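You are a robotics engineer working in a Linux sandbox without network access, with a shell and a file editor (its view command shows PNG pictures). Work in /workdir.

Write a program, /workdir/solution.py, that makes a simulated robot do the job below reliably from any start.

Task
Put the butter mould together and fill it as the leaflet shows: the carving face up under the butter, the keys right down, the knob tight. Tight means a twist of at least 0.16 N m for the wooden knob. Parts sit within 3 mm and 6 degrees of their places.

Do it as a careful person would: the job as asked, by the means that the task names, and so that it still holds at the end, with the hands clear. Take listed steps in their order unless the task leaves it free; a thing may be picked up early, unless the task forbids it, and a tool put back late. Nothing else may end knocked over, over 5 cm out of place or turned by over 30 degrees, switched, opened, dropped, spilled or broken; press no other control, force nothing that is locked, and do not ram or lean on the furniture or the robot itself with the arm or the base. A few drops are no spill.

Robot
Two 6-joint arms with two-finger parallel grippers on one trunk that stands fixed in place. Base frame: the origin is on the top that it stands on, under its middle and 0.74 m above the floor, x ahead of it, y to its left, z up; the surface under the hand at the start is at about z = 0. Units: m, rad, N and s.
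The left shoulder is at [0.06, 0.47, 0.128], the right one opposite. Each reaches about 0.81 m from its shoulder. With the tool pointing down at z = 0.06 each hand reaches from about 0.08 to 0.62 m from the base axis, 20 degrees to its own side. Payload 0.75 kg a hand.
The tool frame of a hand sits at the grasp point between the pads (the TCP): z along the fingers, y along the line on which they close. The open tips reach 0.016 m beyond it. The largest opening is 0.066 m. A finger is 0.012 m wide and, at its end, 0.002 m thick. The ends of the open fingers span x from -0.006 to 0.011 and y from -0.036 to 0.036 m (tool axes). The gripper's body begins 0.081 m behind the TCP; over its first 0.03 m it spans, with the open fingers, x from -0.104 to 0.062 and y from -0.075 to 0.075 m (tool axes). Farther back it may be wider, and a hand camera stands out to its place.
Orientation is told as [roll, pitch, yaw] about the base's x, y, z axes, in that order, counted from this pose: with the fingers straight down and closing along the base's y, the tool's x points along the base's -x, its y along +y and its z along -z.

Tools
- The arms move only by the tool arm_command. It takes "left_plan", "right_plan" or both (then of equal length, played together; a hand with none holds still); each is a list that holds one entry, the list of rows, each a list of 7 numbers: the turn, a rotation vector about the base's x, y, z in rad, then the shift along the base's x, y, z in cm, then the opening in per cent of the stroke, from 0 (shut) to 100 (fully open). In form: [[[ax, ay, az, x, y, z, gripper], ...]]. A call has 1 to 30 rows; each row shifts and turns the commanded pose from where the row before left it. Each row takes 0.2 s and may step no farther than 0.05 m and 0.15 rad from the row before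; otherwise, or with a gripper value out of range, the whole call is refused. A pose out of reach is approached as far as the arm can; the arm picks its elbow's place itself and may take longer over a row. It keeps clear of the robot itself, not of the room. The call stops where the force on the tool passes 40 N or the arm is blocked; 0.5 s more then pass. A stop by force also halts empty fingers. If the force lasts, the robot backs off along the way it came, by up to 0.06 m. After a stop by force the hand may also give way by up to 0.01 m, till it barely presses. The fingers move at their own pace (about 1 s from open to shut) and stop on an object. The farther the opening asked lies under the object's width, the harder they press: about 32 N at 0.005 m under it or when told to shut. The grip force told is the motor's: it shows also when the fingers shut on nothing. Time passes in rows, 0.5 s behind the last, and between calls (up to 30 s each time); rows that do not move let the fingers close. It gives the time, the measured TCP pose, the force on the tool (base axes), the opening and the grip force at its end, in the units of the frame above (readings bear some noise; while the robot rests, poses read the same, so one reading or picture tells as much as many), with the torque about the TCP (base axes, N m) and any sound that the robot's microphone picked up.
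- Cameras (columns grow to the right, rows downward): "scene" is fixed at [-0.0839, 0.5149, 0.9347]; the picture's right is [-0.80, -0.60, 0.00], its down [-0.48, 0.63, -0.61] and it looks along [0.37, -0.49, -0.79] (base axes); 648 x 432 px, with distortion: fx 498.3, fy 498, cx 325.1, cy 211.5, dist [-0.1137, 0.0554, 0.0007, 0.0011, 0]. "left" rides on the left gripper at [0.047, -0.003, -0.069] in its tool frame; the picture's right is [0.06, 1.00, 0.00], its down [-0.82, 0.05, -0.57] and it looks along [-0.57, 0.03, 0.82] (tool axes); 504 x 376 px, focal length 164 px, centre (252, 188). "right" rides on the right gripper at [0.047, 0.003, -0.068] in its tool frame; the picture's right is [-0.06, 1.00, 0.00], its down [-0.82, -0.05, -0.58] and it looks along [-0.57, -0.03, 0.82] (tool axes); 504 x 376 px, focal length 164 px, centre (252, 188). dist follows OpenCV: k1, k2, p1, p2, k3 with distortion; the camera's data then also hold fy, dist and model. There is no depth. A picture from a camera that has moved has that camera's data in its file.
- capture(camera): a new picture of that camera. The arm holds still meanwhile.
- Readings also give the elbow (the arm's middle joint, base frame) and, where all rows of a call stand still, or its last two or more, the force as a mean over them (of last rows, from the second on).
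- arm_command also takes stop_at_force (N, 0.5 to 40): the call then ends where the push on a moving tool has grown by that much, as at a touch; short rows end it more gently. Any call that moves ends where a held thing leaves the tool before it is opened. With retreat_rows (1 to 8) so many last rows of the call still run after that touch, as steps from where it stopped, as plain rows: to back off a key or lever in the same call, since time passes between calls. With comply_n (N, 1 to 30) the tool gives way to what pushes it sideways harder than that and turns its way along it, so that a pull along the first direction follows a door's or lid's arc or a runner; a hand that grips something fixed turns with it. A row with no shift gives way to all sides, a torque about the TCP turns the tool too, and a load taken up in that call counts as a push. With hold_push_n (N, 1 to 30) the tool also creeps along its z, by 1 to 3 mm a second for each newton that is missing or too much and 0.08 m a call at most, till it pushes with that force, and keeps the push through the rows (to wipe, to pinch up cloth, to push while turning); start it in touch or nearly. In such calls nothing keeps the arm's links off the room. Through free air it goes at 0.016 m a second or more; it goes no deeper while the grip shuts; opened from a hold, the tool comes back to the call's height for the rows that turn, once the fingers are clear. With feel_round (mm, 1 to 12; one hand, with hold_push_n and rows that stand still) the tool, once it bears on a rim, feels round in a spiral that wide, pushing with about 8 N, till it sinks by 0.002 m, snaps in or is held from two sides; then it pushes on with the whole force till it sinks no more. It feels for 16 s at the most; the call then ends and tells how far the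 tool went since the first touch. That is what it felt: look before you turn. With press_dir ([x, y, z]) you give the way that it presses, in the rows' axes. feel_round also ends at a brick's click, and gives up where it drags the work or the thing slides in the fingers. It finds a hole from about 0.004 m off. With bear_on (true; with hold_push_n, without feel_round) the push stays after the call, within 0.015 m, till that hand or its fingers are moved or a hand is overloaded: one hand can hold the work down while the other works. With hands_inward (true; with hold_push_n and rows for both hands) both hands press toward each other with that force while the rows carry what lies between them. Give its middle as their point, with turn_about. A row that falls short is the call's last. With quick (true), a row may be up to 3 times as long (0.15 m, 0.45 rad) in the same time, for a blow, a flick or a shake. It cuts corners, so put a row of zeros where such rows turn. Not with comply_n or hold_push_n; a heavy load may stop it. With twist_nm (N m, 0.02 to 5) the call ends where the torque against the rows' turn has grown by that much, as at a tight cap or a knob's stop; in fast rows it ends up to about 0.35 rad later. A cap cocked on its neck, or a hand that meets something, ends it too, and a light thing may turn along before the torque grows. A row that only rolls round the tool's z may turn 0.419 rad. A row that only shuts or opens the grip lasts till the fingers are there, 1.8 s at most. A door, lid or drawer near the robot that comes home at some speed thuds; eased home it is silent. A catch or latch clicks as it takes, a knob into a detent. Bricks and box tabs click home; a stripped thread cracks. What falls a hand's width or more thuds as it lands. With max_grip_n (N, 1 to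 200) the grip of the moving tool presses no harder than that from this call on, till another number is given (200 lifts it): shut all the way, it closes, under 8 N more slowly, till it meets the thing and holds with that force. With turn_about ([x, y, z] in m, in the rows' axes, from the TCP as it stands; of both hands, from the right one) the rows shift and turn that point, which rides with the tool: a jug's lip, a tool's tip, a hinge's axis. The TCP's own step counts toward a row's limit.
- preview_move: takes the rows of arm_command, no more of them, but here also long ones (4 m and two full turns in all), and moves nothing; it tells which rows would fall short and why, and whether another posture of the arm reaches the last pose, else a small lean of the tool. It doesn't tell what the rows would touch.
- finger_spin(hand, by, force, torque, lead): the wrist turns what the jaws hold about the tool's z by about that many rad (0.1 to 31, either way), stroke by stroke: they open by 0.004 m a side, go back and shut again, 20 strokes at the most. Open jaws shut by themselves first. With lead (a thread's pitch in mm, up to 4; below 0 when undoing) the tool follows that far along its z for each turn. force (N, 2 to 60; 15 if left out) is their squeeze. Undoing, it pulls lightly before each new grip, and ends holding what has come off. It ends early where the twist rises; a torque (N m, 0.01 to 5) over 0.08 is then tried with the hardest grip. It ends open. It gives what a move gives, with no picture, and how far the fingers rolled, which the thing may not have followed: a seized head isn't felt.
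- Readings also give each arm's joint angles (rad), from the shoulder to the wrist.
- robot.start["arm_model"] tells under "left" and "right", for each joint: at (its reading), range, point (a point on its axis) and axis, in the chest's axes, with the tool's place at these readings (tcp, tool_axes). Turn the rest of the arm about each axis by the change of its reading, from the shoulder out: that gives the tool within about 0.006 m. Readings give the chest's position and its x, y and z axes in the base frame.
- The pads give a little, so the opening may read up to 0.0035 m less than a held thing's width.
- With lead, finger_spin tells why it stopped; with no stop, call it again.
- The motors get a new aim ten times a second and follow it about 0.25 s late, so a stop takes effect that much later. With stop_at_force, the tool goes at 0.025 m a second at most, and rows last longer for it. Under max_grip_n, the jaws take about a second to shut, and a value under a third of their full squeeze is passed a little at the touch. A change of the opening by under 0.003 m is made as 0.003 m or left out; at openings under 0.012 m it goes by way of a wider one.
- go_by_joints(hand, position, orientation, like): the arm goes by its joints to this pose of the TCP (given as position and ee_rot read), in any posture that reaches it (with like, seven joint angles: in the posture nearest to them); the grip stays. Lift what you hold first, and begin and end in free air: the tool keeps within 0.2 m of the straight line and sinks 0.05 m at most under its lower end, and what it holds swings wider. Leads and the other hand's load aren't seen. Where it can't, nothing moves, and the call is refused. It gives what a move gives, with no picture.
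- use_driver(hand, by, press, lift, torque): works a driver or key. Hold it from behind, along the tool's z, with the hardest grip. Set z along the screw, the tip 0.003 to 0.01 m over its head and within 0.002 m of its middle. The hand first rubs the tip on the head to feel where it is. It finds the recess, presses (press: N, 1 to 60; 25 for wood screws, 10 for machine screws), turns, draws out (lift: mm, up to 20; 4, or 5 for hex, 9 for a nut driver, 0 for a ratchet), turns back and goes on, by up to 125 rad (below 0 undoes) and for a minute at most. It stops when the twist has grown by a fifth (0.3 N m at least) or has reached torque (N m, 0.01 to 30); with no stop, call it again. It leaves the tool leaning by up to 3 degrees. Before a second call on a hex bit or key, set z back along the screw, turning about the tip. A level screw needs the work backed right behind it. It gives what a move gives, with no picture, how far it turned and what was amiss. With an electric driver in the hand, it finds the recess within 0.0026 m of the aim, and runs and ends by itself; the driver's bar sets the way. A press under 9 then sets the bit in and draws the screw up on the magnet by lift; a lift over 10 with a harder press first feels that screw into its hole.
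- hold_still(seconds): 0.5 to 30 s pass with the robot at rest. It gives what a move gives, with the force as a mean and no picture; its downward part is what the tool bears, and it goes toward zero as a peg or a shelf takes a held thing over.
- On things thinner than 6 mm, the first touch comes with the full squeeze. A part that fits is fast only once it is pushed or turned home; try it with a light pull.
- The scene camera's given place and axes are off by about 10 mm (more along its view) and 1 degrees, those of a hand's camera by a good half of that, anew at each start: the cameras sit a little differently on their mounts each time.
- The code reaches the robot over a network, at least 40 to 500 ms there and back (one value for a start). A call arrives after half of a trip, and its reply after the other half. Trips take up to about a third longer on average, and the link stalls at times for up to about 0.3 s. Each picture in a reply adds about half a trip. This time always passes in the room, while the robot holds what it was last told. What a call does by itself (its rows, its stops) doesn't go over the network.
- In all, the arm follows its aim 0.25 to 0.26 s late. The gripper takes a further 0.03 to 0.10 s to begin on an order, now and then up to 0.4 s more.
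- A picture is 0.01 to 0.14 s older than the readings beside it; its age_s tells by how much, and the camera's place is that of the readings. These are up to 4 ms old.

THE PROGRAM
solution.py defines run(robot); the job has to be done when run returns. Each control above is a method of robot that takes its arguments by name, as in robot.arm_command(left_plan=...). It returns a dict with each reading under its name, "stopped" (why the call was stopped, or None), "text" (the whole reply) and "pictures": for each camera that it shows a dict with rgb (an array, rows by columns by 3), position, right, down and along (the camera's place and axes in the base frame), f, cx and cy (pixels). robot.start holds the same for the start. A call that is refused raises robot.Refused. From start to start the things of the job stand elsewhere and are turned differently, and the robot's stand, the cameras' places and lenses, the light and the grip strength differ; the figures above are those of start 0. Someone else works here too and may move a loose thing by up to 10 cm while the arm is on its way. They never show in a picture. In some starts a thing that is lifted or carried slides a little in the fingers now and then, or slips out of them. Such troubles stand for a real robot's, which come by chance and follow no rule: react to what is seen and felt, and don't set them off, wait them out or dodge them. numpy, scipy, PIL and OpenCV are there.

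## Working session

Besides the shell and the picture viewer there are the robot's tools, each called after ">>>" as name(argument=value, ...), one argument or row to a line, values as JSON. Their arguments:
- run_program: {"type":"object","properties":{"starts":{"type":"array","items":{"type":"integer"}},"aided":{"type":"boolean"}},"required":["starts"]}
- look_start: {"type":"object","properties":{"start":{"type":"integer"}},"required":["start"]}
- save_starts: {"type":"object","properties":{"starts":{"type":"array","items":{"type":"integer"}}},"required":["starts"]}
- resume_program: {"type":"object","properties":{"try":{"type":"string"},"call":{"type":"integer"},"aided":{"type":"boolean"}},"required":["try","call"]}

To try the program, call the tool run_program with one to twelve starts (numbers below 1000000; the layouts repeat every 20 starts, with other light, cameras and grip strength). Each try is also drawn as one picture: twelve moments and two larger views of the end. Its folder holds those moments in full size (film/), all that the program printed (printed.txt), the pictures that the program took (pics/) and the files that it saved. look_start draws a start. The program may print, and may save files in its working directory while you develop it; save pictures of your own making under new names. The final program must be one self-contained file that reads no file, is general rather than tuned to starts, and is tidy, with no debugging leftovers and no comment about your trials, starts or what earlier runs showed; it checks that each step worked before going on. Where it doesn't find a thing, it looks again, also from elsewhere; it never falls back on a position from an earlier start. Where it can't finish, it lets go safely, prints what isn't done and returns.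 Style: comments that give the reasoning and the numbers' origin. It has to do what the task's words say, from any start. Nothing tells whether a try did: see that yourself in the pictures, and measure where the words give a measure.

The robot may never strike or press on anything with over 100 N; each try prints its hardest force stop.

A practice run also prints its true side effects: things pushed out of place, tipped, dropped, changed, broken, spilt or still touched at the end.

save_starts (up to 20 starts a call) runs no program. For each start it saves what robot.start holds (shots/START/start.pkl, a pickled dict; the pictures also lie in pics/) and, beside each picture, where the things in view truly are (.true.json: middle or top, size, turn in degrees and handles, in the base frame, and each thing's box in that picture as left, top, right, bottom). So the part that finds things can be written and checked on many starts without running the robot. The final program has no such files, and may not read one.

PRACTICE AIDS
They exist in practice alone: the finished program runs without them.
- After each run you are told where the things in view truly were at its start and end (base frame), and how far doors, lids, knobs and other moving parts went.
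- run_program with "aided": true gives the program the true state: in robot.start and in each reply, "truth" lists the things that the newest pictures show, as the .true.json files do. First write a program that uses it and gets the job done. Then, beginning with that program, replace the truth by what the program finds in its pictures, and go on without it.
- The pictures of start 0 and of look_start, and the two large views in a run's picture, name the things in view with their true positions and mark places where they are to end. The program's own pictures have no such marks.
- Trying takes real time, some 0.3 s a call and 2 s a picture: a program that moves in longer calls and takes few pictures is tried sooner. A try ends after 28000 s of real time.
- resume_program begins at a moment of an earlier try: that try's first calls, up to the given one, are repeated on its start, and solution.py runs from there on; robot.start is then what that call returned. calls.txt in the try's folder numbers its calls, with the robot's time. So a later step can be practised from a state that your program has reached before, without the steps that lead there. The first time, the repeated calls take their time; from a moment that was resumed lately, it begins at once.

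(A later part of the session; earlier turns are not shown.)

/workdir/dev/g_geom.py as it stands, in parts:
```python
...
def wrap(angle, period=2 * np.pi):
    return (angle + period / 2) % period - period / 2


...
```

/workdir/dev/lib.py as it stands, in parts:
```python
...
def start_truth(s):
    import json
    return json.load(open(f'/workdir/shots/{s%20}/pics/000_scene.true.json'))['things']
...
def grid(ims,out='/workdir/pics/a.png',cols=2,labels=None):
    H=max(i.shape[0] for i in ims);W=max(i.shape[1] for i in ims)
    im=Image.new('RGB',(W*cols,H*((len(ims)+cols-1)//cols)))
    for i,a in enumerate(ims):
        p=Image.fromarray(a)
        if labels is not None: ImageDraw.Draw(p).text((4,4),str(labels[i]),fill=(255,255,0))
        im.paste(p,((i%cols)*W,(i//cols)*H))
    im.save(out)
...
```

```bash
cd /workdir/dev && cat g_vision.py lib.py base0.py t2.py t3.py t4.py; cat ../solution.py
```

```text
# ---------------------------------------------------------------- fitting shapes to pictures

class View:
    """A hand camera's picture; T is the camera's pose (right, down, along), which fits refine."""

    def __init__(self, picture):
        self.rgb = np.asarray(picture["rgb"])
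        self.f, self.centre = picture["f"], np.array([picture["cx"], picture["cy"]]) - 0.5
        self.size = np.array(self.rgb.shape[1::-1])
        axes = np.array([picture["right"], picture["down"], picture["along"]]).T
        self.told = pose(picture["position"], Rotation.from_matrix(axes).as_matrix())
        self.T = self.told
        self.blind = np.zeros(self.rgb.shape[:2], bool)  # where the fingers are
        # Wood on wood differs more in hue than in brightness, so the hue counts extra.
        mix = np.array([[1 / 3, 1 / 3, 1 / 3], [0.9, -0.9, 0], [0.45, 0.45, -0.9]], np.float32)
        self.colour = cv2.GaussianBlur(self.rgb.astype(np.float32) @ mix.T, (0, 0), 0.7)
        self.gx = cv2.Scharr(self.colour, cv2.CV_32F, 1, 0) / 32
        self.gy = cv2.Scharr(self.colour, cv2.CV_32F, 0, 1) / 32

    def project(self, points):
        local = (points - self.T[:3, 3]) @ self.T[:3, :3]
        depth = np.maximum(local[..., 2:], 1e-4)
        return self.f * local[..., :2] / depth + self.centre, local[..., 2]

    def rays(self, uv):
        return np.c_[(uv - self.centre) / self.f, np.ones(len(uv))] @ self.T[:3, :3].T

    def shows(self, uv, depth):
        inside = (depth > 0.015) & np.all((uv > 3) & (uv < self.size - 4), axis=-1)
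        pixel = np.where(inside[..., None], uv + 0.5, 0).astype(int)
        return inside & ~self.blind[pixel[..., 1], pixel[..., 0]]

    def contrast(self, uv, normal):
        """The colour's slope across the edges, less a part of its slope along them."""
        where = uv.astype(np.float32)
        gx, gy = (cv2.remap(g, where, None, cv2.INTER_LINEAR) for g in (self.gx, self.gy))
        nx, ny = normal[..., :1], normal[..., 1:]
        across, along = gx * nx + gy * ny, gy * nx - gx * ny
        return np.sqrt(np.maximum((across ** 2).sum(-1) - (along ** 2).sum(-1), 0))


class Edges:
    """The edge points of a body that a view shows, about `spacing` pixels apart."""

    def __init__(self, view, body, others=(), spacing=2.5):
        self.view, self.body = view, body
        s, eye = body.shape, view.T[:3, 3]
        to_eye = apply(inv(body.T), eye) - s.points
        front1, front2 = (s.n1 * to_eye).sum(1) > 0, (s.n2 * to_eye).sum(1) > 0
        index = np.flatnonzero((front1 != front2) | (front1 & s.crease))
        uv, depth = view.project(apply(body.T, s.points[index]))
        step = view.project(apply(body.T, s.points[index] + s.steps[index]))[0] - uv
        shown = view.shows(uv, depth)
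        length = np.cumsum(np.linalg.norm(step, axis=1) * shown)
        keep = np.flatnonzero(shown & (np.diff(np.floor(length / spacing), prepend=0) > 0))
        for other in (body, *others):
            if len(keep):
                keep = keep[~other.hides(eye, apply(body.T, s.points[index[keep]]))]
        self.index, self.uv = index[keep], uv[keep]
        self.local = s.points[self.index]
        self.normal = unit(step[keep] @ np.array([[0.0, 1], [-1, 0]]))
        self.outline = (front1 != front2)[self.index]

    def __len__(self):
        return len(self.index)

    def search(self, reach):
        """Notes up to four places across each edge point where the picture has an edge."""
        offsets = np.arange(-reach - 1, reach + 1.1, 0.5)
        uv = self.uv[:, None] + offsets[:, None] * self.normal[:, None]
        c = self.view.contrast(uv, self.normal[:, None])
        before, peak, after = c[:, :-2], c[:, 1:-1], c[:, 2:]
        is_peak = (peak > before) & (peak >= after) & self.view.shows(uv[:, 1:-1], np.ones(peak.shape))
        place = offsets[1:-1] + 0.25 * (after - before) / np.maximum(2 * peak - before - after, 1e-6)
        # Grain and noise give slopes of 1 to 2 grey levels a pixel, true edges 4 and more.
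        weight = is_peak * peak ** 2 / (peak ** 2 + 4.0 ** 2) * (1 + peak / 20)
        best = np.argsort(-weight, axis=1)[:, :4]
        self.found, self.weight = (np.take_along_axis(a, best, 1) for a in (place, weight))

    def misses(self, sigma):
        """For each point: how far (px) the picture's edge lies off, and how surely it is that edge."""
        world = apply(self.body.T, self.local)
        uv, depth = self.view.project(world)
        off = self.found - ((uv - self.uv) * self.normal).sum(1)[:, None]
        share = self.weight * np.exp(-0.5 * (off / sigma) ** 2)
        total = share.sum(1) + 1e-9
        # How the point moves along its normal as it is shifted in the base frame.
        lean = -((uv - self.view.centre) * self.normal).sum(1)
        slope = np.c_[self.view.f * self.normal, lean] / depth[:, None] @ self.view.T[:3, :3].T
        return (share * off).sum(1) / total, total / (total + 0.2), slope, world

    def support(self):
        """The share of the edge points that have an edge of the picture within about a pixel."""
        if not len(self):
            return 0.0
        self.search(2)
        return float(self.misses(0.8)[1].mean())


def spread(shift, turn):
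    """Standard deviations of a pose (mm and degrees; one number, or one for each axis)."""
    return np.r_[np.ones(3) * shift * MM, np.ones(3) * turn * DEG]


def fit(views, bodies, free, reaches=(6, 3, 2), hiding=()):
    """Moves the free views and bodies till the bodies' edges lie on those of the pictures.

    free maps each to the spread of its present pose. Returns their covariances.
    """
    slot = {item: slice(6 * i, 6 * i + 6) for i, item in enumerate(free)}
    start = {item: item.T for item in free}
    prior = np.concatenate([1 / np.maximum(s, 1e-6) ** 2 for s in free.values()])
    for reach in reaches:
        seen = [Edges(v, b, [o for o in (*bodies, *hiding) if o is not b], max(2.5, reach / 2))
                for v in views for b in bodies if v in free or b in free]
        seen = [e for e in seen if len(e)]
        for e in seen:
            e.search(reach)
        for sigma in np.geomspace(reach / 2, max(0.5, reach / 5), 4).repeat(2):
            H = np.diag(prior)
            g = prior * np.concatenate([gap(start[item], item.T) for item in free])
            for e in seen:
                off, sure, slope, world = e.misses(sigma)
                J = np.zeros((len(e), len(prior)))
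                for item, sign in ((e.body, 1), (e.view, -1)):
                    if item in slot:
                        J[:, slot[item]] = sign * np.c_[slope, np.cross(world - item.T[:3, 3], slope)]
                # Neighbouring points share their errors, so each counts as twice as noisy.
                weighted = J.T * (sure / (2 * sigma) ** 2)
                H += weighted @ J
                g += weighted @ off
            step = np.linalg.solve(H, g)
            for item in free:
                item.T = nudged(item.T, step[slot[item]])
    covariance = np.linalg.inv(H)
    return {item: covariance[slot[item], slot[item]] for item in free}
import pickle,sys,os
for _f in ('g_geom','g_shape','g_models','g_vision'):
    exec(compile(open(f'/workdir/dev/{_f}.py').read(),_f,'exec'))
from PIL import Image,ImageDraw
np.set_printoptions(linewidth=200,suppress=True,precision=2)
def truth_bodies(things):
    out=[]
    M={'mould plinth':PLINTH,'end board':END_BOARD,'side board':SIDE_BOARD,'walnut key':KEY,'carved block':BLOCK,'butter block':BUTTER,'presser plate':PRESSER,'wooden knob':KNOB,'mould board':MOULD_TRAY,'butter board':BUTTER_TRAY}
    for t in things:
        if t['name'] in M:
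            c=t['centre'];out.append(Body(M[t['name']],pose([c[0],c[1],t['foot_top_z'][0]],yaw=(t['yaw']+90)*DEG),t['name']))
    return out
def start_truth(s):
    import json
    return json.load(open(f'/workdir/shots/{s%20}/pics/000_scene.true.json'))['things']
def overlay(view,bodies,scale=2,crop=None,gamma=0.8,sp=2.5,blind=False):
    a=(255*(view.rgb/255.)**gamma).astype(np.uint8)
    if blind: a=np.where(view.blind[...,None],a//2+np.array([60,0,0],np.uint8),a)
    x0,y0,x1,y1=crop or (0,0,*view.size)
    im=Image.fromarray(a).crop((x0,y0,x1,y1)).resize((int((x1-x0)*scale),int((y1-y0)*scale)),Image.BICUBIC);d=ImageDraw.Draw(im)
    for b in bodies:
        e=Edges(view,b,[o for o in bodies if o is not b],sp)
        for (u,v) in (e.uv+0.5-[x0,y0])*scale: d.rectangle([u-0.5,v-0.5,u+0.5,v+0.5],fill=(0,255,255))
    return np.array(im)
def grid(ims,out='/workdir/pics/a.png',cols=2,labels=None):
    H=max(i.shape[0] for i in ims);W=max(i.shape[1] for i in ims)
    im=Image.new('RGB',(W*cols,H*((len(ims)+cols-1)//cols)))
    for i,a in enumerate(ims):
        p=Image.fromarray(a)
        if labels is not None: ImageDraw.Draw(p).text((4,4),str(labels[i]),fill=(255,255,0))
        im.paste(p,((i%cols)*W,(i//cols)*H))
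    im.save(out)
def dark_mask(v):
    g=cv2.GaussianBlur(v.rgb,(0,0),1.5).astype(int)
    m=((g.max(2)<75)&(g[...,0]-g[...,2]<12))|(g.max(2)<35)
    m=cv2.morphologyEx(m.astype(np.uint8),cv2.MORPH_OPEN,np.ones((7,7)))
    n,l=cv2.connectedComponents(m);keep=set(l[:,0])|set(l[:,-1])|set(l[-1]);keep.discard(0)
    return cv2.dilate(np.isin(l,list(keep)).astype(np.uint8),np.ones((7,7)))>0
def load_cams(runs=('007_start1','007_start15','007_start18')):
    out=[]
    for r in runs:
        P=pickle.load(open(f'/workdir/runs/{r}/cams.pkl','rb'));B=truth_bodies(start_truth(P['s']));V=[]
        for e in P['views']:
            v=View(e['pic']);v.T=e['T'];v.blind=dark_mask(v);v.hand=e['hand'];v.sharp=not(P['s']==18 and e['hand']=='left');V.append(v)
        out.append((B,V))
    return out
def ortho(items,o,a,b,ra,rb,px=6,top=6,lift=1.5,tick=10):
    """items: (view, body, all bodies); plane o+u*a+v*b in the body's frame (mm); seen from the side of a x b"""
    o,a,b=(np.array(t,float) for t in(o,a,b));n=np.cross(a,b)
    U,W=np.meshgrid(np.arange(ra[0],ra[1],1/px)+.5/px,np.arange(rb[1],rb[0],-1/px)-.5/px)
    L=(o+U[...,None]*a+W[...,None]*b)*MM;c=[]
    for v,body,B in items:
        cen=apply(body.T,L.mean((0,1)));d=v.T[:3,3]-cen;cs=unit(d)@body.T[:3,:3]@n
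        uv,dep=v.project(apply(body.T,L[::20,::20].reshape(-1,3)))
        if cs>0.25 and v.sharp and v.shows(uv,dep).mean()>0.6: c.append((cs**0.8/norm(d),v,body,B))
    c.sort(key=lambda t:-t[0]);acc=0;wt=1e-9
    for s,v,body,B in c[:top]:
        P=apply(body.T,L);uv,dep=v.project(P);im=cv2.remap(v.rgb.astype(np.float32),uv.astype(np.float32),None,cv2.INTER_CUBIC)
        w=v.shows(uv,dep).astype(np.float32);Ps=apply(body.T,L[::4,::4]+n*lift*MM);hid=np.zeros(Ps.shape[:2],bool)
        for ob in B:
            if ob.shape not in (MOULD_TRAY,BUTTER_TRAY) or body is ob: hid|=ob.hides(v.T[:3,3],Ps.reshape(-1,3)).reshape(hid.shape)
        w=w*(1.001-cv2.resize(hid.astype(np.float32),w.shape[::-1]))*s**4
        acc=acc+im*w[...,None];wt=wt+w
    im=np.clip(acc/wt[...,None],0,255);lo,hi=np.percentile(im,[0.5,99.5]);im=(255*np.clip((im-lo)/(hi-lo),0,1)**0.7).astype(np.uint8)
    p=Image.fromarray(im);d=ImageDraw.Draw(p)
    for u in range(int(np.ceil(ra[0]/tick))*tick,int(ra[1]),tick):
        d.text(((u-ra[0])*px+2,0),str(u),fill=(0,255,255))
        for w in range(int(np.ceil(rb[0]/tick))*tick,int(rb[1]),tick):
            x,y=(u-ra[0])*px,(rb[1]-w)*px;d.line([x-2,y,x+2,y],fill=(0,255,255));d.line([x,y-2,x,y+2],fill=(0,255,255));d.text((0,y-5),str(w),fill=(0,255,255))
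    return np.array(p)
import numpy as np, pickle, os
from scipy.spatial.transform import Rotation as Rot
R0=np.diag([-1.,1,-1])
def rot_of(e): return Rot.from_euler('xyz',e).as_matrix()
def rv(v): return Rot.from_rotvec(v).as_matrix()
LOG=[]
class Arm:
    def __init__(s,robot,name):
        s.r=robot;s.n=name;s.last=robot.start
        s.p=np.array(s.last[name+'_position']);s.R=rot_of(s.last[name+'_ee_rot']);s.g=100
    def move(s,p,R,g=None,step=0.04,extra=0,**k):
        p=np.array(p,float)
        if g is not None:s.g=g
        v=Rot.from_matrix(R@s.R.T).as_rotvec();d=p-s.p
        n=int(max(1,np.ceil(np.linalg.norm(d)/step),np.ceil(np.linalg.norm(v)/0.14)))
        rows=[[*(v/n),*(d/n*100),s.g]]*n+[[0,0,0,0,0,0,s.g]]*extra
        for i in range(0,len(rows),30):
            s.last=s.r.arm_command(**{s.n+'_plan':[[list(map(float,r)) for r in rows[i:i+30]]]},**k)
        s.p=p;s.R=R
        got=np.array(s.last[s.n+'_position']);gR=rot_of(s.last[s.n+'_ee_rot'])
        print(s.n,'cmd',p.round(4),'err',((got-p)*1000).round(1),np.degrees(Rot.from_matrix(gR@R.T).as_rotvec()).round(2),s.last[s.n+'_contact_force'],s.last['stopped'])
        if np.linalg.norm(got-p)>0.02:
            print('  short',s.last['text'][:300].replace('\n','|'));s.p=got;s.R=gR
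        return s.last
    def shot(s,tag=''):
        c=s.r.capture(camera=s.n)
        LOG.append(dict(tag=tag,hand=s.n,pic=c['pictures'][s.n],truth=c.get('truth'),read={k:v for k,v in s.last.items() if k not in('pictures','truth')},cmd=(s.p.copy(),s.R.copy())))
        return c
def save(robot): pickle.dump(dict(log=LOG,start=robot.start),open('log.pkl','wb'))
exec(open('/workdir/dev/lib.py').read())
from scipy.optimize import least_squares
run=sys.argv[1];s=int(run.split('start')[1])
P=pickle.load(open(run+'/log.pkl','rb'));D=P['log'];B=truth_bodies(start_truth(s))
rng=np.random.default_rng(0)
def score(v):
    t=n=0
    for b in B:
        e=Edges(v,b,[o for o in B if o is not b],3)
        if len(e): t+=e.support()*len(e);n+=len(e)
    return t/max(n,1)
out=[]
for h in('left','right'):
    ch=Chain(P['start'],h);E=[e for e in D if e['hand']==h];V=[];Q=[]
    Xs=[inv(pose(e['read'][h+'_position'],Rotation.from_euler('xyz',e['read'][h+'_ee_rot']).as_matrix()@DOWN))@View(e['pic']).told for e in E]
    Xc=nudged(Xs[0],np.median([gap(x,Xs[0]) for x in Xs],0));print(h,Xc[:3,3]*1000,rotvec(Xc[:3,:3])/DEG)
    for e in E:
        v=View(e['pic']);v.blind=dark_mask(v);V.append(v)
        Q.append(ch.inverse(v.told@inv(Xc),np.array(e['read'][h+'_joint angles'])[Chain.USED]))
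    def pred(x,q): return ch.forward(q+x[:6])[0]@nudged(Xc,x[6:12])
    x=np.zeros(12);best=[(0,None)]*len(V)
    for it in range(3):
        for i,v in enumerate(V):
            for k in range(2 if it==0 else 1):
                v.T=nudged(pred(x,Q[i]),rng.normal(size=6)*spread(4,1.5)*k)
                fit([v],B,{v:spread(8,3)},(20,12,6,3,2) if it==0 else (8,4,2));sc=score(v)
                if sc>best[i][0]:best[i]=(sc,v.T)
        def res(x): return np.concatenate([gap(best[i][1],pred(x,Q[i]))/spread(2,0.5) for i in range(len(V))]+[x[:6]/0.05,x[6:]/spread(6,1)])
        x=least_squares(res,x,loss='cauchy').x
        r=res(x)[:6*len(V)].reshape(-1,6)*[2,2,2,.5,.5,.5]
        print(h,it,'dq',x[:6]/DEG,'cam',x[6:9]*1000,x[9:]/DEG,'mad',1.48*np.median(abs(r),0),'score',np.percentile([b[0] for b in best],[0,10,50]))
    out+=[dict(hand=h,q=Q[i],T=best[i][1],score=best[i][0],pic=E[i]['pic'],Xc=Xc,read=E[i]['read']) for i in range(len(V))]
pickle.dump(dict(views=out,start=P['start'],s=s),open(run+'/cams.pkl','wb'))
exec(open('/workdir/dev/lib.py').read())
from scipy.optimize import least_squares
import itertools
sets=[]
for r in ('1','15','18'):
    P=pickle.load(open(f'runs/007_start{r}/cams.pkl','rb'))
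    for h in('left','right'):
        sets.append((Chain(P['start'],h),[v for v in P['views'] if v['hand']==h]))
def model(ch,v,x,mode):
    q=v['q'];T,J=ch.forward(q);dq=x[:6].copy()
    if 'grav' in mode:
        # levers
        dq[1]+=x[18]*J[2,1]/0.3;dq[2]+=x[19]*J[2,2]/0.3
        arm=T[:3,:3]@np.array([-0.02,0,-0.1])
        Jc=J[:3]+np.cross(J[3:].T,arm).T
        dq[3]+=x[20]*Jc[2,3]/0.1;dq[4]+=x[21]*Jc[2,4]/0.1
    if 'gain' in mode: dq+=x[22:28]*(q-ch.at)
    T2=ch.forward(q+dq)[0]
    if 'base' in mode: T2=shifted(T2,x[12:15])
    if 'baserot' in mode: T2=pose(R=rot(np.r_[x[15:17],0]))@T2
    if 'tcpfix' in mode: T2=shifted(T2,x[17]*10*(T[:3,3]-T2[:3,3]))
    return T2@nudged(v['Xc'],x[6:12])
for mode in (('base',),('tcpfix',),('base','grav'),('base','baserot'),('base','gain')):
    print(mode)
    for ch,V in sets:
        def res(x): return np.concatenate([gap(v['T'],model(ch,v,x,mode))/spread(0.7,0.15) for v in V]+[x[:6]/0.05,x[6:12]/spread(6,1),x[12:]/0.05])
        x=least_squares(res,np.zeros(28),loss='soft_l1',max_nfev=15).x
        r=res(x)[:6*len(V)].reshape(-1,6)*[.7,.7,.7,.15,.15,.15]
        print('  mad',1.48*np.median(abs(r),0),'dq',(x[:6]/DEG).round(1),'cam',(x[6:9]*1000).round(1),'base',(x[12:15]*1000).round(1),(x[15:][x[15:]!=0]/DEG).round(2))
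exec(open('/workdir/dev/lib.py').read())
S=load_cams()
def it(shape,pick=None): return [(v,b,B) for B,V in S for v in V for b in B if b.shape is shape and (pick is None or pick(b))]
ims=[ortho(it(END_BOARD),(0,-9,0),X,Z,(-75,75),(-5,78)),
ortho(it(END_BOARD),(0,0,48),X,Y,(-75,75),(-20,20),top=12),
ortho(it(SIDE_BOARD),(-6,0,0),-Y,Z,(-50,100),(-5,70)),
ortho(it(PLINTH),(0,0,22),X,Y,(-45,45),(35,85),px=10,top=10),
ortho(it(KEY),(0,-3.5,0),X,Z,(-25,25),(-5,78),top=10),
ortho(it(PRESSER),(0,0,10),Y,-X,(-60,60),(-35,35),top=4),
]
grid(ims)
import numpy as np
import cv2
from scipy.spatial import ConvexHull, cKDTree
from scipy.spatial.transform import Rotation

MM = 1e-3
DEG = np.pi / 180
X, Y, Z = np.eye(3)
DOWN = np.diag([-1.0, 1.0, -1.0])  # the tool's axes when its roll, pitch and yaw read zero


# ---------------------------------------------------------------- poses (4 x 4 matrices)

def rot(vector):
    return cv2.Rodrigues(np.asarray(vector, float))[0]


def rotvec(R):
    return Rotation.from_matrix(R).as_rotvec()


def pose(p=(0, 0, 0), R=None, yaw=0.0):
    T = np.eye(4)
    T[:3, :3] = rot(Z * yaw) if R is None else R
    T[:3, 3] = p
    return T


def inv(T):
    return pose(-T[:3, :3].T @ T[:3, 3], T[:3, :3].T)


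def apply(T, points):
    return np.asarray(points) @ T[:3, :3].T + T[:3, 3]


def nudged(T, step):
    """T shifted by step[:3] and turned about its own origin by step[3:], in the outer axes."""
    return pose(T[:3, 3] + step[:3], rot(step[3:]) @ T[:3, :3])


def shifted(T, d):
    return pose(T[:3, 3] + d, T[:3, :3])


def gap(A, B):
    """The step for which nudged(B, step) is A."""
    return np.r_[A[:3, 3] - B[:3, 3], rotvec(A[:3, :3] @ B[:3, :3].T)]


def yaw_of(T):
    return np.arctan2(T[1, 0], T[0, 0])


def wrap(angle, period=2 * np.pi):
    return (angle + period / 2) % period - period / 2


def unit(v):
    return v / np.linalg.norm(v, axis=-1, keepdims=True)


def norm(v):
    return float(np.linalg.norm(v))


class Chain:
    """One arm's kinematics, from the model that the robot gives."""
    USED = [0, 1, 3, 4, 5, 6]  # the third of the seven listed joints has no travel

    def __init__(self, start, side):
        model = start["arm_model"][side]
        chest = np.array([0, 0, start["chest position"][2]])
        self.at = np.array(model["at"])[self.USED]
        self.range = np.array(model["range"])[self.USED]
        self.point = np.array(model["point"])[self.USED] + chest
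        self.axis = unit(np.array(model["axis"])[self.USED])
        axes = Rotation.from_matrix(np.array(model["tool_axes"]).T).as_matrix()
        self.tool = pose(model["tcp"] + chest, axes)

    def forward(self, q):
        """The tool's pose and its Jacobian (rows: shift, then turn)."""
        T, axes, points = np.eye(4), [], []
        for a, c, angle in zip(self.axis, self.point, q - self.at):
            axes.append(T[:3, :3] @ a)
            points.append(apply(T, c))
            R = rot(a * angle)
            T = T @ pose(c - R @ c, R)
        T = T @ self.tool
        return T, np.c_[np.cross(axes, T[:3, 3] - points), axes].T

    def inverse(self, T, q):
        """The joint angles near q that put the tool at T, or None."""
        for _ in range(60):
            now, J = self.forward(q)
            miss = gap(T, now)
            if norm(miss[:3]) < 1e-5 and norm(miss[3:]) < 1e-4:
                inside = np.all((q > self.range[:, 0]) & (q < self.range[:, 1]))
                return q if inside else None
            step = np.linalg.solve(J.T @ J + 1e-5 * np.eye(6), J.T @ miss)
            q = q + step * min(1.0, 0.35 / np.abs(step).max())
        return None
import numpy as np, pickle, os
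from scipy.spatial.transform import Rotation as Rot
R0=np.diag([-1.,1,-1])
def rot_of(e): return Rot.from_euler('xyz',e).as_matrix()
LOG=[]
class Arm:
    def __init__(s,robot,name):
        s.r=robot;s.n=name;s.last=robot.start
        s.p=np.array(s.last[name+'_position']);s.R=rot_of(s.last[name+'_ee_rot']);s.g=100
    def move(s,p,R,g=None,step=0.04,extra=0,**k):
        p=np.array(p,float)
        if g is not None:s.g=g
        v=Rot.from_matrix(R@s.R.T).as_rotvec();d=p-s.p
        n=int(max(1,np.ceil(np.linalg.norm(d)/step),np.ceil(np.linalg.norm(v)/0.14)))
        rows=[[*(v/n),*(d/n*100),s.g]]*n+[[0,0,0,0,0,0,s.g]]*extra
        for i in range(0,len(rows),30):
            s.last=s.r.arm_command(**{s.n+'_plan':[[list(map(float,r)) for r in rows[i:i+30]]]},**k)
        s.p=p;s.R=R
        got=np.array(s.last[s.n+'_position']);gR=rot_of(s.last[s.n+'_ee_rot'])
        0 and print(s.n,'cmd',p.round(4),'err',((got-p)*1000).round(1),np.degrees(Rot.from_matrix(gR@R.T).as_rotvec()).round(2),s.last[s.n+'_contact_force'],s.last['stopped'])
        if np.linalg.norm(got-p)>0.02:
            s.p=got;s.R=gR
        return s.last
    def shot(s,tag=''):
        c=s.r.capture(camera=s.n)
        LOG.append(dict(tag=tag,hand=s.n,pic=c['pictures'][s.n],truth=c.get('truth'),read={k:v for k,v in s.last.items() if k not in('pictures','truth')},cmd=(s.p.copy(),s.R.copy())))
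        return c
def save(robot): pickle.dump(dict(log=LOG,start=robot.start),open('log.pkl','wb'))
def run(robot):
    L=Arm(robot,'left');Rr=Arm(robot,'right')
    y0=[t for t in robot.start['truth'] if t['name']=='mould plinth'][0]['centre'][1]
    L.move([0.28,0.45,0.2],np.eye(3));Rr.move([0.28,-0.45,0.2],np.eye(3))
    rng=np.random.default_rng(int(robot.start['left_position'][0]*1e4))
    for A,sg in((L,1),(Rr,-1)):
        h=A.n;ch=Chain(robot.start,h);k=0
        while k<45:
            q=np.array(A.last[h+'_joint angles'])[Chain.USED]
            P=np.array([rng.uniform(0.22,0.44),y0+sg*rng.uniform(-0.08,0.42),rng.uniform(0.125,0.16)])
            yaw=rng.uniform(-2.0,2.0) if k%3 else rng.uniform(-.2,.2)
            R=rot(np.r_[rng.normal(0,0.2,2),0])@rot(Z*yaw)
            if P[0]>0.40 and abs(yaw)<1: continue
            T0=pose(A.p,A.R@DOWN);T1=pose(P,R@DOWN);g=gap(T1,T0);ok=np.linalg.norm(g[3:])<2.6
            for t in np.linspace(0,1,8)[1:]:
                q=ch.inverse(nudged(T0,g*t),q) if ok else None
                ok=q is not None and q[2]>0.4 and q[4]>0.4
            if not ok: continue
            k+=1
            A.move(P+[0,0,0.02],R);A.move(P,R,extra=3);A.shot('cal')
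        A.move([0.3,sg*0.3,0.2],np.eye(3));A.move([0.28,sg*0.45,0.2],np.eye(3))
    save(robot)
```

View /workdir/start0/pics/000_scene.png

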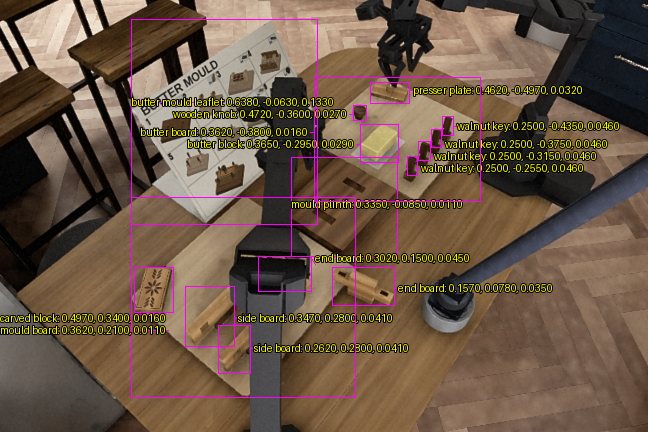

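```bash
cd /workdir && cat all.txt | head -80; python3 -c "
import json
d=json.load(open('shots/0/pics/000_scene.true.json'));print(json.dumps(d)[:5000])"; ls pics
```

```text
--- 0
   mould plinth [0.335, -0.085, 0.011] [0.22, 0.18, 0.022] -90.0 0 []
   end board [0.302, 0.15, 0.045] [0.018, 0.128, 0.07] -90.0 0 []
   side board [0.262, 0.28, 0.041] [0.18, 0.012, 0.062] -90.0 0 []
   end board [0.157, 0.078, 0.035] [0.018, 0.128, 0.07] -81.0 0 []
   side board [0.347, 0.28, 0.041] [0.18, 0.012, 0.062] -90.0 0 []
   walnut key [0.25, -0.255, 0.046] [0.007, 0.019, 0.072] -90.0 0 []
   walnut key [0.25, -0.315, 0.046] [0.007, 0.019, 0.072] -90.0 0 []
   walnut key [0.25, -0.375, 0.046] [0.007, 0.019, 0.072] -90.0 0 []
   walnut key [0.25, -0.435, 0.046] [0.007, 0.019, 0.072] -90.0 0 []
   carved block [0.497, 0.34, 0.016] [0.099, 0.055, 0.012] -54.0 0 []
   butter block [0.365, -0.295, 0.029] [0.096, 0.052, 0.038] -90.0 0 []
   presser plate [0.462, -0.497, 0.032] [0.098, 0.054, 0.044] -163.0 0 []
   wooden knob [0.472, -0.36, 0.027] [0.036, 0.036, 0.033] -90.0 0 []
   mould board [0.362, 0.21, 0.011] [0.35, 0.33, 0.022] -90.0 0 []
   butter board [0.362, -0.38, 0.016] [0.35, 0.33, 0.032] -90.0 0 []
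   butter mould leaflet [0.638, -0.063, 0.133] [0.42, 0.193, 0.265] -90.0 0 []
--- 1
   mould plinth [0.335, 0.015, 0.011] [0.22, 0.18, 0.022] -90.0 0 []
   end board [0.302, 0.25, 0.045] [0.018, 0.128, 0.07] -90.0 0 []
   side board [0.262, 0.38, 0.041] [0.18, 0.012, 0.062] -90.0 0 []
   end board [0.302, 0.18, 0.045] [0.018, 0.128, 0.07] -90.0 0 []
   side board [0.347, 0.38, 0.041] [0.18, 0.012, 0.062] -90.0 0 []
   walnut key [0.25, -0.155, 0.046] [0.007, 0.019, 0.072] -90.0 0 []
   walnut key [0.25, -0.215, 0.046] [0.007, 0.019, 0.072] -90.0 0 []
   walnut key [0.25, -0.275, 0.046] [0.007, 0.019, 0.072] -90.0 0 []
   walnut key [0.25, -0.335, 0.046] [0.007, 0.019, 0.072] -90.0 0 []
   carved block [0.453, 0.277, 0.016] [0.099, 0.055, 0.012] 24.0 0 []
   butter block [0.365, -0.195, 0.029] [0.096, 0.052, 0.038] -90.0 0 []
   presser plate [0.334, -0.331, 0.032] [0.098, 0.054, 0.044] -70.0 0 []
   wooden knob [0.472, -0.26, 0.027] [0.036, 0.036, 0.033] -90.0 0 []
   butter board [0.362, -0.28, 0.016] [0.35, 0.33, 0.032] -90.0 0 []
   mould board [0.362, 0.31, 0.011] [0.35, 0.33, 0.022] -90.0 0 []
   butter mould leaflet [0.636, 0.022, 0.133] [0.42, 0.193, 0.265] -90.0 0 []
--- 2
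   mould plinth [0.335, 0.015, 0.011] [0.22, 0.18, 0.022] -90.0 0 []
   end board [0.305, 0.32, 0.045] [0.018, 0.128, 0.07] 179.0 0 []
   side board [0.262, 0.38, 0.041] [0.18, 0.012, 0.062] -90.0 0 []
   end board [0.302, 0.18, 0.045] [0.018, 0.128, 0.07] -90.0 0 []
   side board [0.347, 0.38, 0.041] [0.18, 0.012, 0.062] -90.0 0 []
   walnut key [0.251, -0.155, 0.046] [0.007, 0.019, 0.072] -90.0 2 []
   walnut key [0.25, -0.215, 0.046] [0.007, 0.019, 0.072] -90.0 0 []
   walnut key [0.25, -0.275, 0.046] [0.007, 0.019, 0.072] -90.0 0 []
   walnut key [0.25, -0.335, 0.046] [0.007, 0.019, 0.072] -90.0 0 []
   carved block [0.481, 0.382, 0.016] [0.099, 0.055, 0.012] -49.0 0 []
   butter block [0.365, -0.195, 0.029] [0.096, 0.052, 0.038] -90.0 0 []
   presser plate [0.459, -0.379, 0.032] [0.098, 0.054, 0.044] -164.0 0 []
   wooden knob [0.44, -0.26, 0.027] [0.036, 0.036, 0.033] 25.0 0 []
   butter board [0.362, -0.28, 0.016] [0.35, 0.33, 0.032] -90.0 0 []
   mould board [0.362, 0.31, 0.011] [0.35, 0.33, 0.022] -90.0 0 []
   butter mould leaflet [0.635, 0.015, 0.133] [0.42, 0.193, 0.265] -90.0 0 []
--- 3
   mould plinth [0.335, 0.015, 0.011] [0.22, 0.18, 0.022] -90.0 0 []
   end board [0.302, 0.25, 0.045] [0.018, 0.128, 0.07] -90.0 0 []
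   side board [0.262, 0.38, 0.041] [0.18, 0.012, 0.062] -90.0 0 []
   end board [0.218, 0.166, 0.045] [0.018, 0.128, 0.07] -91.0 0 []
   side board [0.347, 0.38, 0.041] [0.18, 0.012, 0.062] -90.0 0 []
   walnut key [0.251, -0.155, 0.046] [0.007, 0.019, 0.072] -90.0 1 []
   walnut key [0.25, -0.215, 0.046] [0.007, 0.019, 0.072] -90.0 0 []
   walnut key [0.25, -0.275, 0.046] [0.007, 0.019, 0.072] -90.0 0 []
   walnut key [0.25, -0.335, 0.046] [0.007, 0.019, 0.072] -90.0 0 []
   carved block [0.488, 0.328, 0.016] [0.099, 0.055, 0.012] 37.0 0 []
   butter block [0.463, -0.162, 0.029] [0.096, 0.052, 0.038] 114.0 0 []
   presser plate [0.389, -0.431, 0.032] [0.098, 0.054, 0.044] -168.0 0 []
   wooden knob [0.472, -0.26, 0.027] [0.036, 0.036, 0.033] -90.0 0 []
   butter board [0.362, -0.28, 0.016] [0.35, 0.33, 0.032] -90.0 0 []
   mould board [0.362, 0.31, 0.011] [0.35, 0.33, 0.022] -90.0 0 []
   butter mould leaflet [0.635, 0.015, 0.133] [0.42, 0.193, 0.265] -90.0 0 []
--- 4
   mould plinth [0.335, 0.015, 0.011] [0.22, 0.18, 0.022] -90.0 0 []
   end board [0.302, 0.25, 0.045] [0.018, 0.128, 0.07] -90.0 0 []
   side board [0.262, 0.38, 0.041] [0.18, 0.012, 0.062] -90.0 0 []
   end board [0.302, 0.345, 0.045] [0.018, 0.128, 0.07] -3.0 0 []
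   side board [0.347, 0.38, 0.041] [0.18, 0.012, 0.062] -90.0 0 []
   walnut key [0.251, -0.155, 0.046] [0.007, 0.019, 0.072] -90.0 1 []
   walnut key [0.25, -0.215, 0.046] [0.007, 0.019, 0.072] -90.0 0 []
   walnut key [0.25, -0.275, 0.046] [0.007, 0.019, 0.072] -90.0 0 []
   walnut key [0.25, -0.335, 0.046] [0.007, 0.019, 0.072] -90.0 0 []
   carved block [0.479, 0.311, 0.016] [0.099, 0.055, 0.012] -25.0 0 []
   butter block [0.422, -0.161, 0.029] [0.096, 0.052, 0.038] 15.0 0 []
{"time_s": 0.0, "things": [{"name": "mould plinth", "centre": [0.335, -0.085, 0.011], "size": [0.22, 0.18, 0.022], "yaw": -90.0, "tilt": 0, "foot_top_z": [0.0, 0.022], "box": [291, 157, 397, 256]}, {"name": "end board", "centre": [0.302, 0.15, 0.045], "size": [0.018, 0.128, 0.07], "yaw": -90.0, "tilt": 0, "foot_top_z": [0.01, 0.08], "box": [258, 256, 311, 291]}, {"name": "side board", "centre": [0.262, 0.28, 0.041], "size": [0.18, 0.012, 0.062], "yaw": -90.0, "tilt": 0, "foot_top_z": [0.01, 0.072], "box": [218, 325, 250, 373]}, {"name": "end board", "centre": [0.157, 0.078, 0.035], "size": [0.018, 0.128, 0.07], "yaw": -81.0, "tilt": 0, "foot_top_z": [0.0, 0.07], "box": [332, 267, 394, 305]}, {"name": "side board", "centre": [0.347, 0.28, 0.041], "size": [0.18, 0.012, 0.062], "yaw": -90.0, "tilt": 0, "foot_top_z": [0.01, 0.072], "box": [185, 286, 234, 346]}, {"name": "walnut key", "centre": [0.25, -0.255, 0.046], "size": [0.007, 0.019, 0.072], "yaw": -90.0, "tilt": 0, "foot_top_z": [0.01, 0.082], "box": [407, 156, 417, 175]}, {"name": "walnut key", "centre": [0.25, -0.315, 0.046], "size": [0.007, 0.019, 0.072], "yaw": -90.0, "tilt": 0, "foot_top_z": [0.01, 0.082], "box": [418, 141, 430, 160]}, {"name": "walnut key", "centre": [0.25, -0.375, 0.046], "size": [0.007, 0.019, 0.072], "yaw": -90.0, "tilt":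 0, "foot_top_z": [0.01, 0.082], "box": [431, 129, 441, 147]}, {"name": "walnut key", "centre": [0.25, -0.435, 0.046], "size": [0.007, 0.019, 0.072], "yaw": -90.0, "tilt": 0, "foot_top_z": [0.01, 0.082], "box": [442, 116, 453, 135]}, {"name": "carved block", "centre": [0.497, 0.34, 0.016], "size": [0.099, 0.055, 0.012], "yaw": -54.0, "tilt": 0, "foot_top_z": [0.01, 0.022], "box": [134, 267, 173, 312]}, {"name": "butter block", "centre": [0.365, -0.295, 0.029], "size": [0.096, 0.052, 0.038], "yaw": -90.0, "tilt": 0, "foot_top_z": [0.01, 0.048], "box": [360, 124, 398, 162]}, {"name": "presser plate", "centre": [0.462, -0.497, 0.032], "size": [0.098, 0.054, 0.044], "yaw": -163.0, "tilt": 0, "foot_top_z": [0.01, 0.054], "box": [370, 82, 409, 103]}, {"name": "wooden knob", "centre": [0.472, -0.36, 0.027], "size": [0.036, 0.036, 0.033], "yaw": -90.0, "tilt": 0, "foot_top_z": [0.01, 0.043], "box": [353, 105, 366, 120]}, {"name": "mould board", "centre": [0.362, 0.21, 0.011], "size": [0.35, 0.33, 0.022], "yaw": -90.0, "tilt": 0, "foot_top_z": [0.0, 0.022], "box": [131, 197, 355, 397]}, {"name": "butter board", "centre": [0.362, -0.38, 0.016], "size": [0.35, 0.33, 0.032], "yaw": -90.0, "tilt": 0, "foot_top_z": [0.0, 0.032], "box": [314, 77, 480, 201]}, {"name": "butter mould leaflet", "centre": [0.638, -0.063, 0.133], "size": [0.42, 0.193, 0.265], "yaw": -90.0, "tilt": 0, "foot_top_z": [0.0, 0.265], "box": [131, 19, 317, 224]}]}
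a.png
b.png
c.png
sheet0.png
sheet1.png
```

```bash
cd /workdir && cat > dev/lay.py <<'E'
exec(open('/workdir/dev/lib.py').read())
for s in range(20):
    T=start_truth(s);y0=[t for t in T if t['name']=='mould plinth'][0]['centre'][1]
    o=f'{s:2d} y0={y0*1000:4.0f}'
    for t in T:
        n={'end board':'E','carved block':'C','butter block':'B','presser plate':'P','wooden knob':'K'}.get(t['name'])
        if n:
            c=t['centre'];o+=f" {n}({c[0]*1000:.0f},{(c[1]-y0)*1000:.0f},z{t['foot_top_z'][0]*1000:.0f},{wrap(t['yaw']+90,180):.0f}{',t%d'%t['tilt'] if t['tilt'] else ''})"
    print(o)
E
python3 dev/lay.py
cat > dev/t5.py <<'E'
exec(open('/workdir/dev/lib.py').read())
P=pickle.load(open('runs/004_start18/log.pkl','rb'))
for i,e in enumerate(P['log']): print(i,e['tag'],e['hand'],np.round(e['pic']['position'],3),np.round(e['pic']['along'],2))
E
python3 dev/t5.py
```

```text
 0 y0= -85 E(302,235,z10,0) E(157,163,z0,9) C(497,425,z10,36) B(365,-210,z10,0) P(462,-412,z10,-73) K(472,-275,z10,0)
 1 y0=  15 E(302,235,z10,0) E(302,165,z10,0) C(453,262,z10,-66) B(365,-210,z10,0) P(334,-346,z10,20) K(472,-275,z10,0)
 2 y0=  15 E(305,305,z10,89) E(302,165,z10,0) C(481,367,z10,41) B(365,-210,z10,0) P(459,-394,z10,-74) K(440,-275,z10,-65)
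 3 y0=  15 E(302,235,z10,0) E(218,151,z10,-1) C(488,313,z10,-53) B(463,-177,z10,24) P(389,-446,z10,-78) K(472,-275,z10,0)
 4 y0=  15 E(302,235,z10,0) E(302,330,z10,87) C(479,296,z10,65) B(422,-176,z10,-75) P(502,-339,z10,-90) K(472,-275,z10,0)
 5 y0=  15 E(301,397,z10,-88) E(302,165,z10,0) C(482,326,z10,-29) B(472,-103,z0,-2,t9) P(385,-403,z10,75) K(472,-275,z10,0)
 6 y0=  15 E(302,235,z10,0) E(302,165,z10,0) C(506,373,z10,-58) B(428,-179,z10,19) P(502,-360,z10,-66) K(472,-275,z10,0)
 7 y0= -85 E(302,235,z10,0) E(302,165,z10,0) C(450,389,z10,-9) B(344,-162,z10,72) P(374,-434,z10,-13) K(396,-274,z10,53)
 8 y0=  15 E(302,235,z10,0) E(293,146,z10,-14) C(449,229,z10,29) B(371,-178,z10,-88) P(361,-335,z10,-64) K(455,-282,z10,38)
 9 y0= -85 E(302,235,z10,0) E(220,443,z10,83) C(455,290,z10,-6) B(464,-184,z10,2) P(328,-458,z10,-25) K(386,-277,z10,-30)
10 y0=  15 E(302,235,z10,0) E(158,148,z0,-5) C(464,256,z10,-2) B(383,-191,z10,86) P(386,-392,z10,-76) K(472,-275,z10,0)
11 y0=  65 E(302,235,z10,0) E(283,174,z10,-5) C(468,231,z10,22) B(466,-188,z10,-31) P(453,-413,z10,-77) K(472,-275,z10,0)
12 y0=  15 E(302,235,z10,0) E(302,165,z10,0) C(468,246,z10,37) B(404,-165,z10,86) P(346,-394,z10,13) K(438,-287,z10,-77)
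13 y0=  15 E(302,235,z10,0) E(162,134,z0,17) C(481,274,z10,20) B(343,-199,z10,86) P(370,-392,z10,-7) K(472,-275,z10,0)
14 y0= -85 E(302,235,z10,0) E(213,148,z10,4) C(452,264,z10,-59) B(386,-214,z10,-62) P(467,-378,z10,-19) K(472,-275,z10,0)
15 y0=  65 E(302,235,z10,0) E(302,165,z10,0) C(499,363,z10,33) B(393,-152,z10,-90) P(328,-459,z10,-74) K(442,-285,z10,-18)
16 y0=  65 E(302,235,z10,0) E(302,165,z10,0) C(486,420,z10,86) B(355,-199,z10,-13) P(404,-397,z10,83) K(472,-275,z10,0)
17 y0=  15 E(305,289,z10,87) E(178,126,z0,71) C(419,373,z10,80) B(411,-204,z10,-90) P(358,-424,z10,80) K(472,-275,z10,0)
18 y0=  15 E(302,235,z10,0) E(302,165,z10,0) C(490,327,z10,12) B(425,-179,z10,88) P(401,-356,z10,-4) K(472,-275,z10,0)
19 y0= -85 E(302,235,z10,0) E(297,461,z10,-85) C(505,281,z10,46) B(365,-210,z10,0) P(508,-371,z10,-41) K(472,-275,z10,0)
0 leaf left [0.52 0.16 0.26] [ 0.97  0.02 -0.26]
1 leaf left [0.52 0.11 0.26] [ 0.96  0.02 -0.27]
2 leaf left [0.49 0.16 0.17] [ 0.96  0.04 -0.27]
3 leaf left [0.49 0.06 0.19] [ 0.97  0.04 -0.25]
4 leaf left [0.45 0.16 0.1 ] [ 0.96  0.04 -0.27]
5 leaf left [0.45 0.07 0.11] [ 0.97  0.04 -0.25]
6 leaf right [ 0.52 -0.13  0.26] [ 0.97 -0.02 -0.25]
7 leaf right [ 0.53 -0.11  0.25] [ 0.96 -0.03 -0.27]
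8 leaf right [ 0.49 -0.13  0.18] [ 0.97 -0.02 -0.26]
9 leaf right [ 0.49 -0.04  0.19] [ 0.97 -0.03 -0.25]
10 leaf right [ 0.45 -0.14  0.1 ] [ 0.96 -0.03 -0.27]
11 leaf right [ 0.45 -0.04  0.12] [ 0.97 -0.02 -0.24]
12 part left [0.25 0.22 0.2 ] [ 0.59  0.04 -0.81]
13 part left [0.2  0.21 0.19] [ 0.58  0.05 -0.81]
14 part left [0.31 0.21 0.2 ] [ 0.59  0.04 -0.81]
15 part left [0.3  0.07 0.19] [-0.04  0.6  -0.8 ]
16 part left [0.3  0.03 0.17] [-0.04  0.61 -0.8 ]
17 part left [0.3  0.   0.14] [-0.04  0.61 -0.79]
18 part left [0.28 0.07 0.13] [ 0.58  0.05 -0.81]
19 part left [0.29 0.07 0.2 ] [ 0.57  0.06 -0.82]
20 part left [0.25 0.38 0.22] [ 0.58  0.03 -0.81]
21 part left [0.25 0.38 0.19] [ 0.59  0.03 -0.8 ]
22 part left [0.17 0.38 0.19] [ 0.59  0.03 -0.81]
23 part left [0.39 0.38 0.2 ] [ 0.58  0.04 -0.81]
24 part left [0.44 0.34 0.16] [ 0.58  0.04 -0.82]
25 part left [0.44 0.34 0.2 ] [ 0.55  0.04 -0.83]
26 part left [0.42 0.43 0.21] [ 0.05 -0.58 -0.81]
27 part left [0.45 0.41 0.19] [-0.51 -0.33 -0.79]
28 part left [0.3  0.43 0.22] [ 0.06 -0.58 -0.81]
29 part left [0.29 0.35 0.22] [ 0.06 -0.58 -0.81]
30 part left [0.29 0.3  0.22] [ 0.06 -0.58 -0.81]
31 part left [0.25 0.35 0.27] [ 0.57  0.03 -0.82]
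32 part right [ 0.2  -0.22  0.2 ] [ 0.59 -0.03 -0.81]
33 part right [ 0.24 -0.22  0.19] [ 0.59 -0.03 -0.81]
34 part right [ 0.16 -0.21  0.19] [ 0.59 -0.04 -0.81]
35 part right [ 0.25 -0.35  0.19] [ 0.02  0.59 -0.81]
36 part right [ 0.25 -0.41  0.19] [ 0.01  0.59 -0.81]
37 part right [ 0.25 -0.42  0.14] [ 0.02  0.6  -0.8 ]
38 part right [ 0.24 -0.42  0.2 ] [-0.    0.59 -0.81]
39 part right [ 0.35 -0.34  0.2 ] [ 0.59 -0.02 -0.81]
40 part right [ 0.35 -0.34  0.17] [ 0.59 -0.02 -0.8 ]
41 part right [ 0.31 -0.34  0.12] [ 0.56 -0.04 -0.82]
42 part right [ 0.31 -0.34  0.14] [ 0.55 -0.04 -0.83]
43 part right [ 0.42 -0.26  0.14] [ 0.57 -0.04 -0.82]
44 part right [ 0.39 -0.26  0.1 ] [ 0.55 -0.05 -0.83]
45 part right [ 0.39 -0.26  0.15] [ 0.55 -0.05 -0.84]
46 part right [ 0.38 -0.16  0.17] [ 0.6  -0.03 -0.8 ]
47 part right [ 0.29 -0.04  0.17] [ 0.6  -0.03 -0.8 ]
48 part right [ 0.34 -0.09  0.14] [ 0.02  0.6  -0.8 ]
```

```bash
cd /workdir && cat > dev/t5.py <<'E'
exec(open('/workdir/dev/lib.py').read())
P=pickle.load(open('runs/004_start18/log.pkl','rb'))
ims=[cv2.resize(np.array(P['log'][i]['pic']['rgb'])[:260,60:460],None,fx=2.2,fy=2.2,interpolation=cv2.INTER_CUBIC) for i in (6,8,9,10)]
grid(ims)
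E
python3 dev/t5.py
```

```text
(no output)
```

View /workdir/pics/a.png

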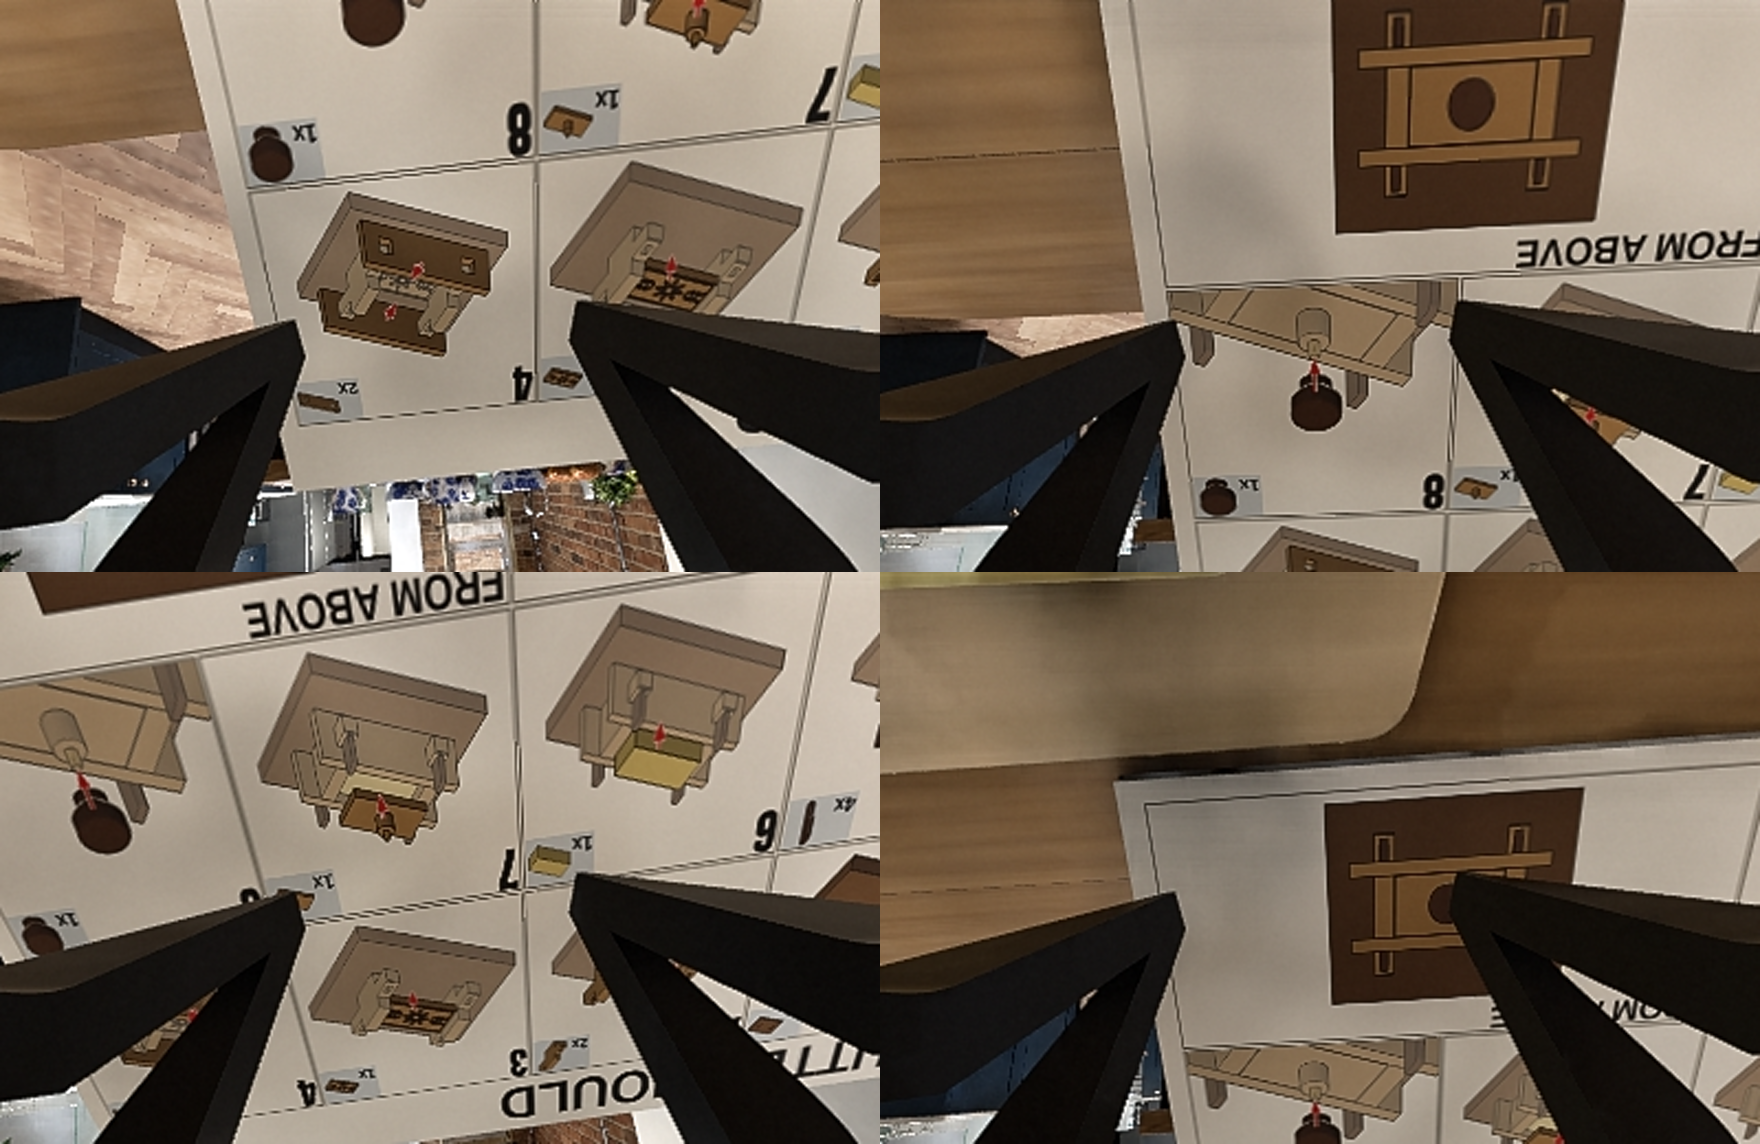

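```bash
cd /workdir && cat > dev/t5.py <<'E'
exec(open('/workdir/dev/lib.py').read())
P=pickle.load(open('runs/004_start18/log.pkl','rb'))
def c(i,x0,y0,x1,y1,k=7): return cv2.resize(np.array(P['log'][i]['pic']['rgb'])[y0:y1,x0:x1][::-1,::-1],None,fx=k,fy=k,interpolation=cv2.INTER_LANCZOS4)
grid([c(9,170,30,295,140),c(9,300,10,425,120),c(8,190,120,315,205),c(8,250,0,410,110,5.5)])
E
python3 dev/t5.py
```

```text
(no output)
```

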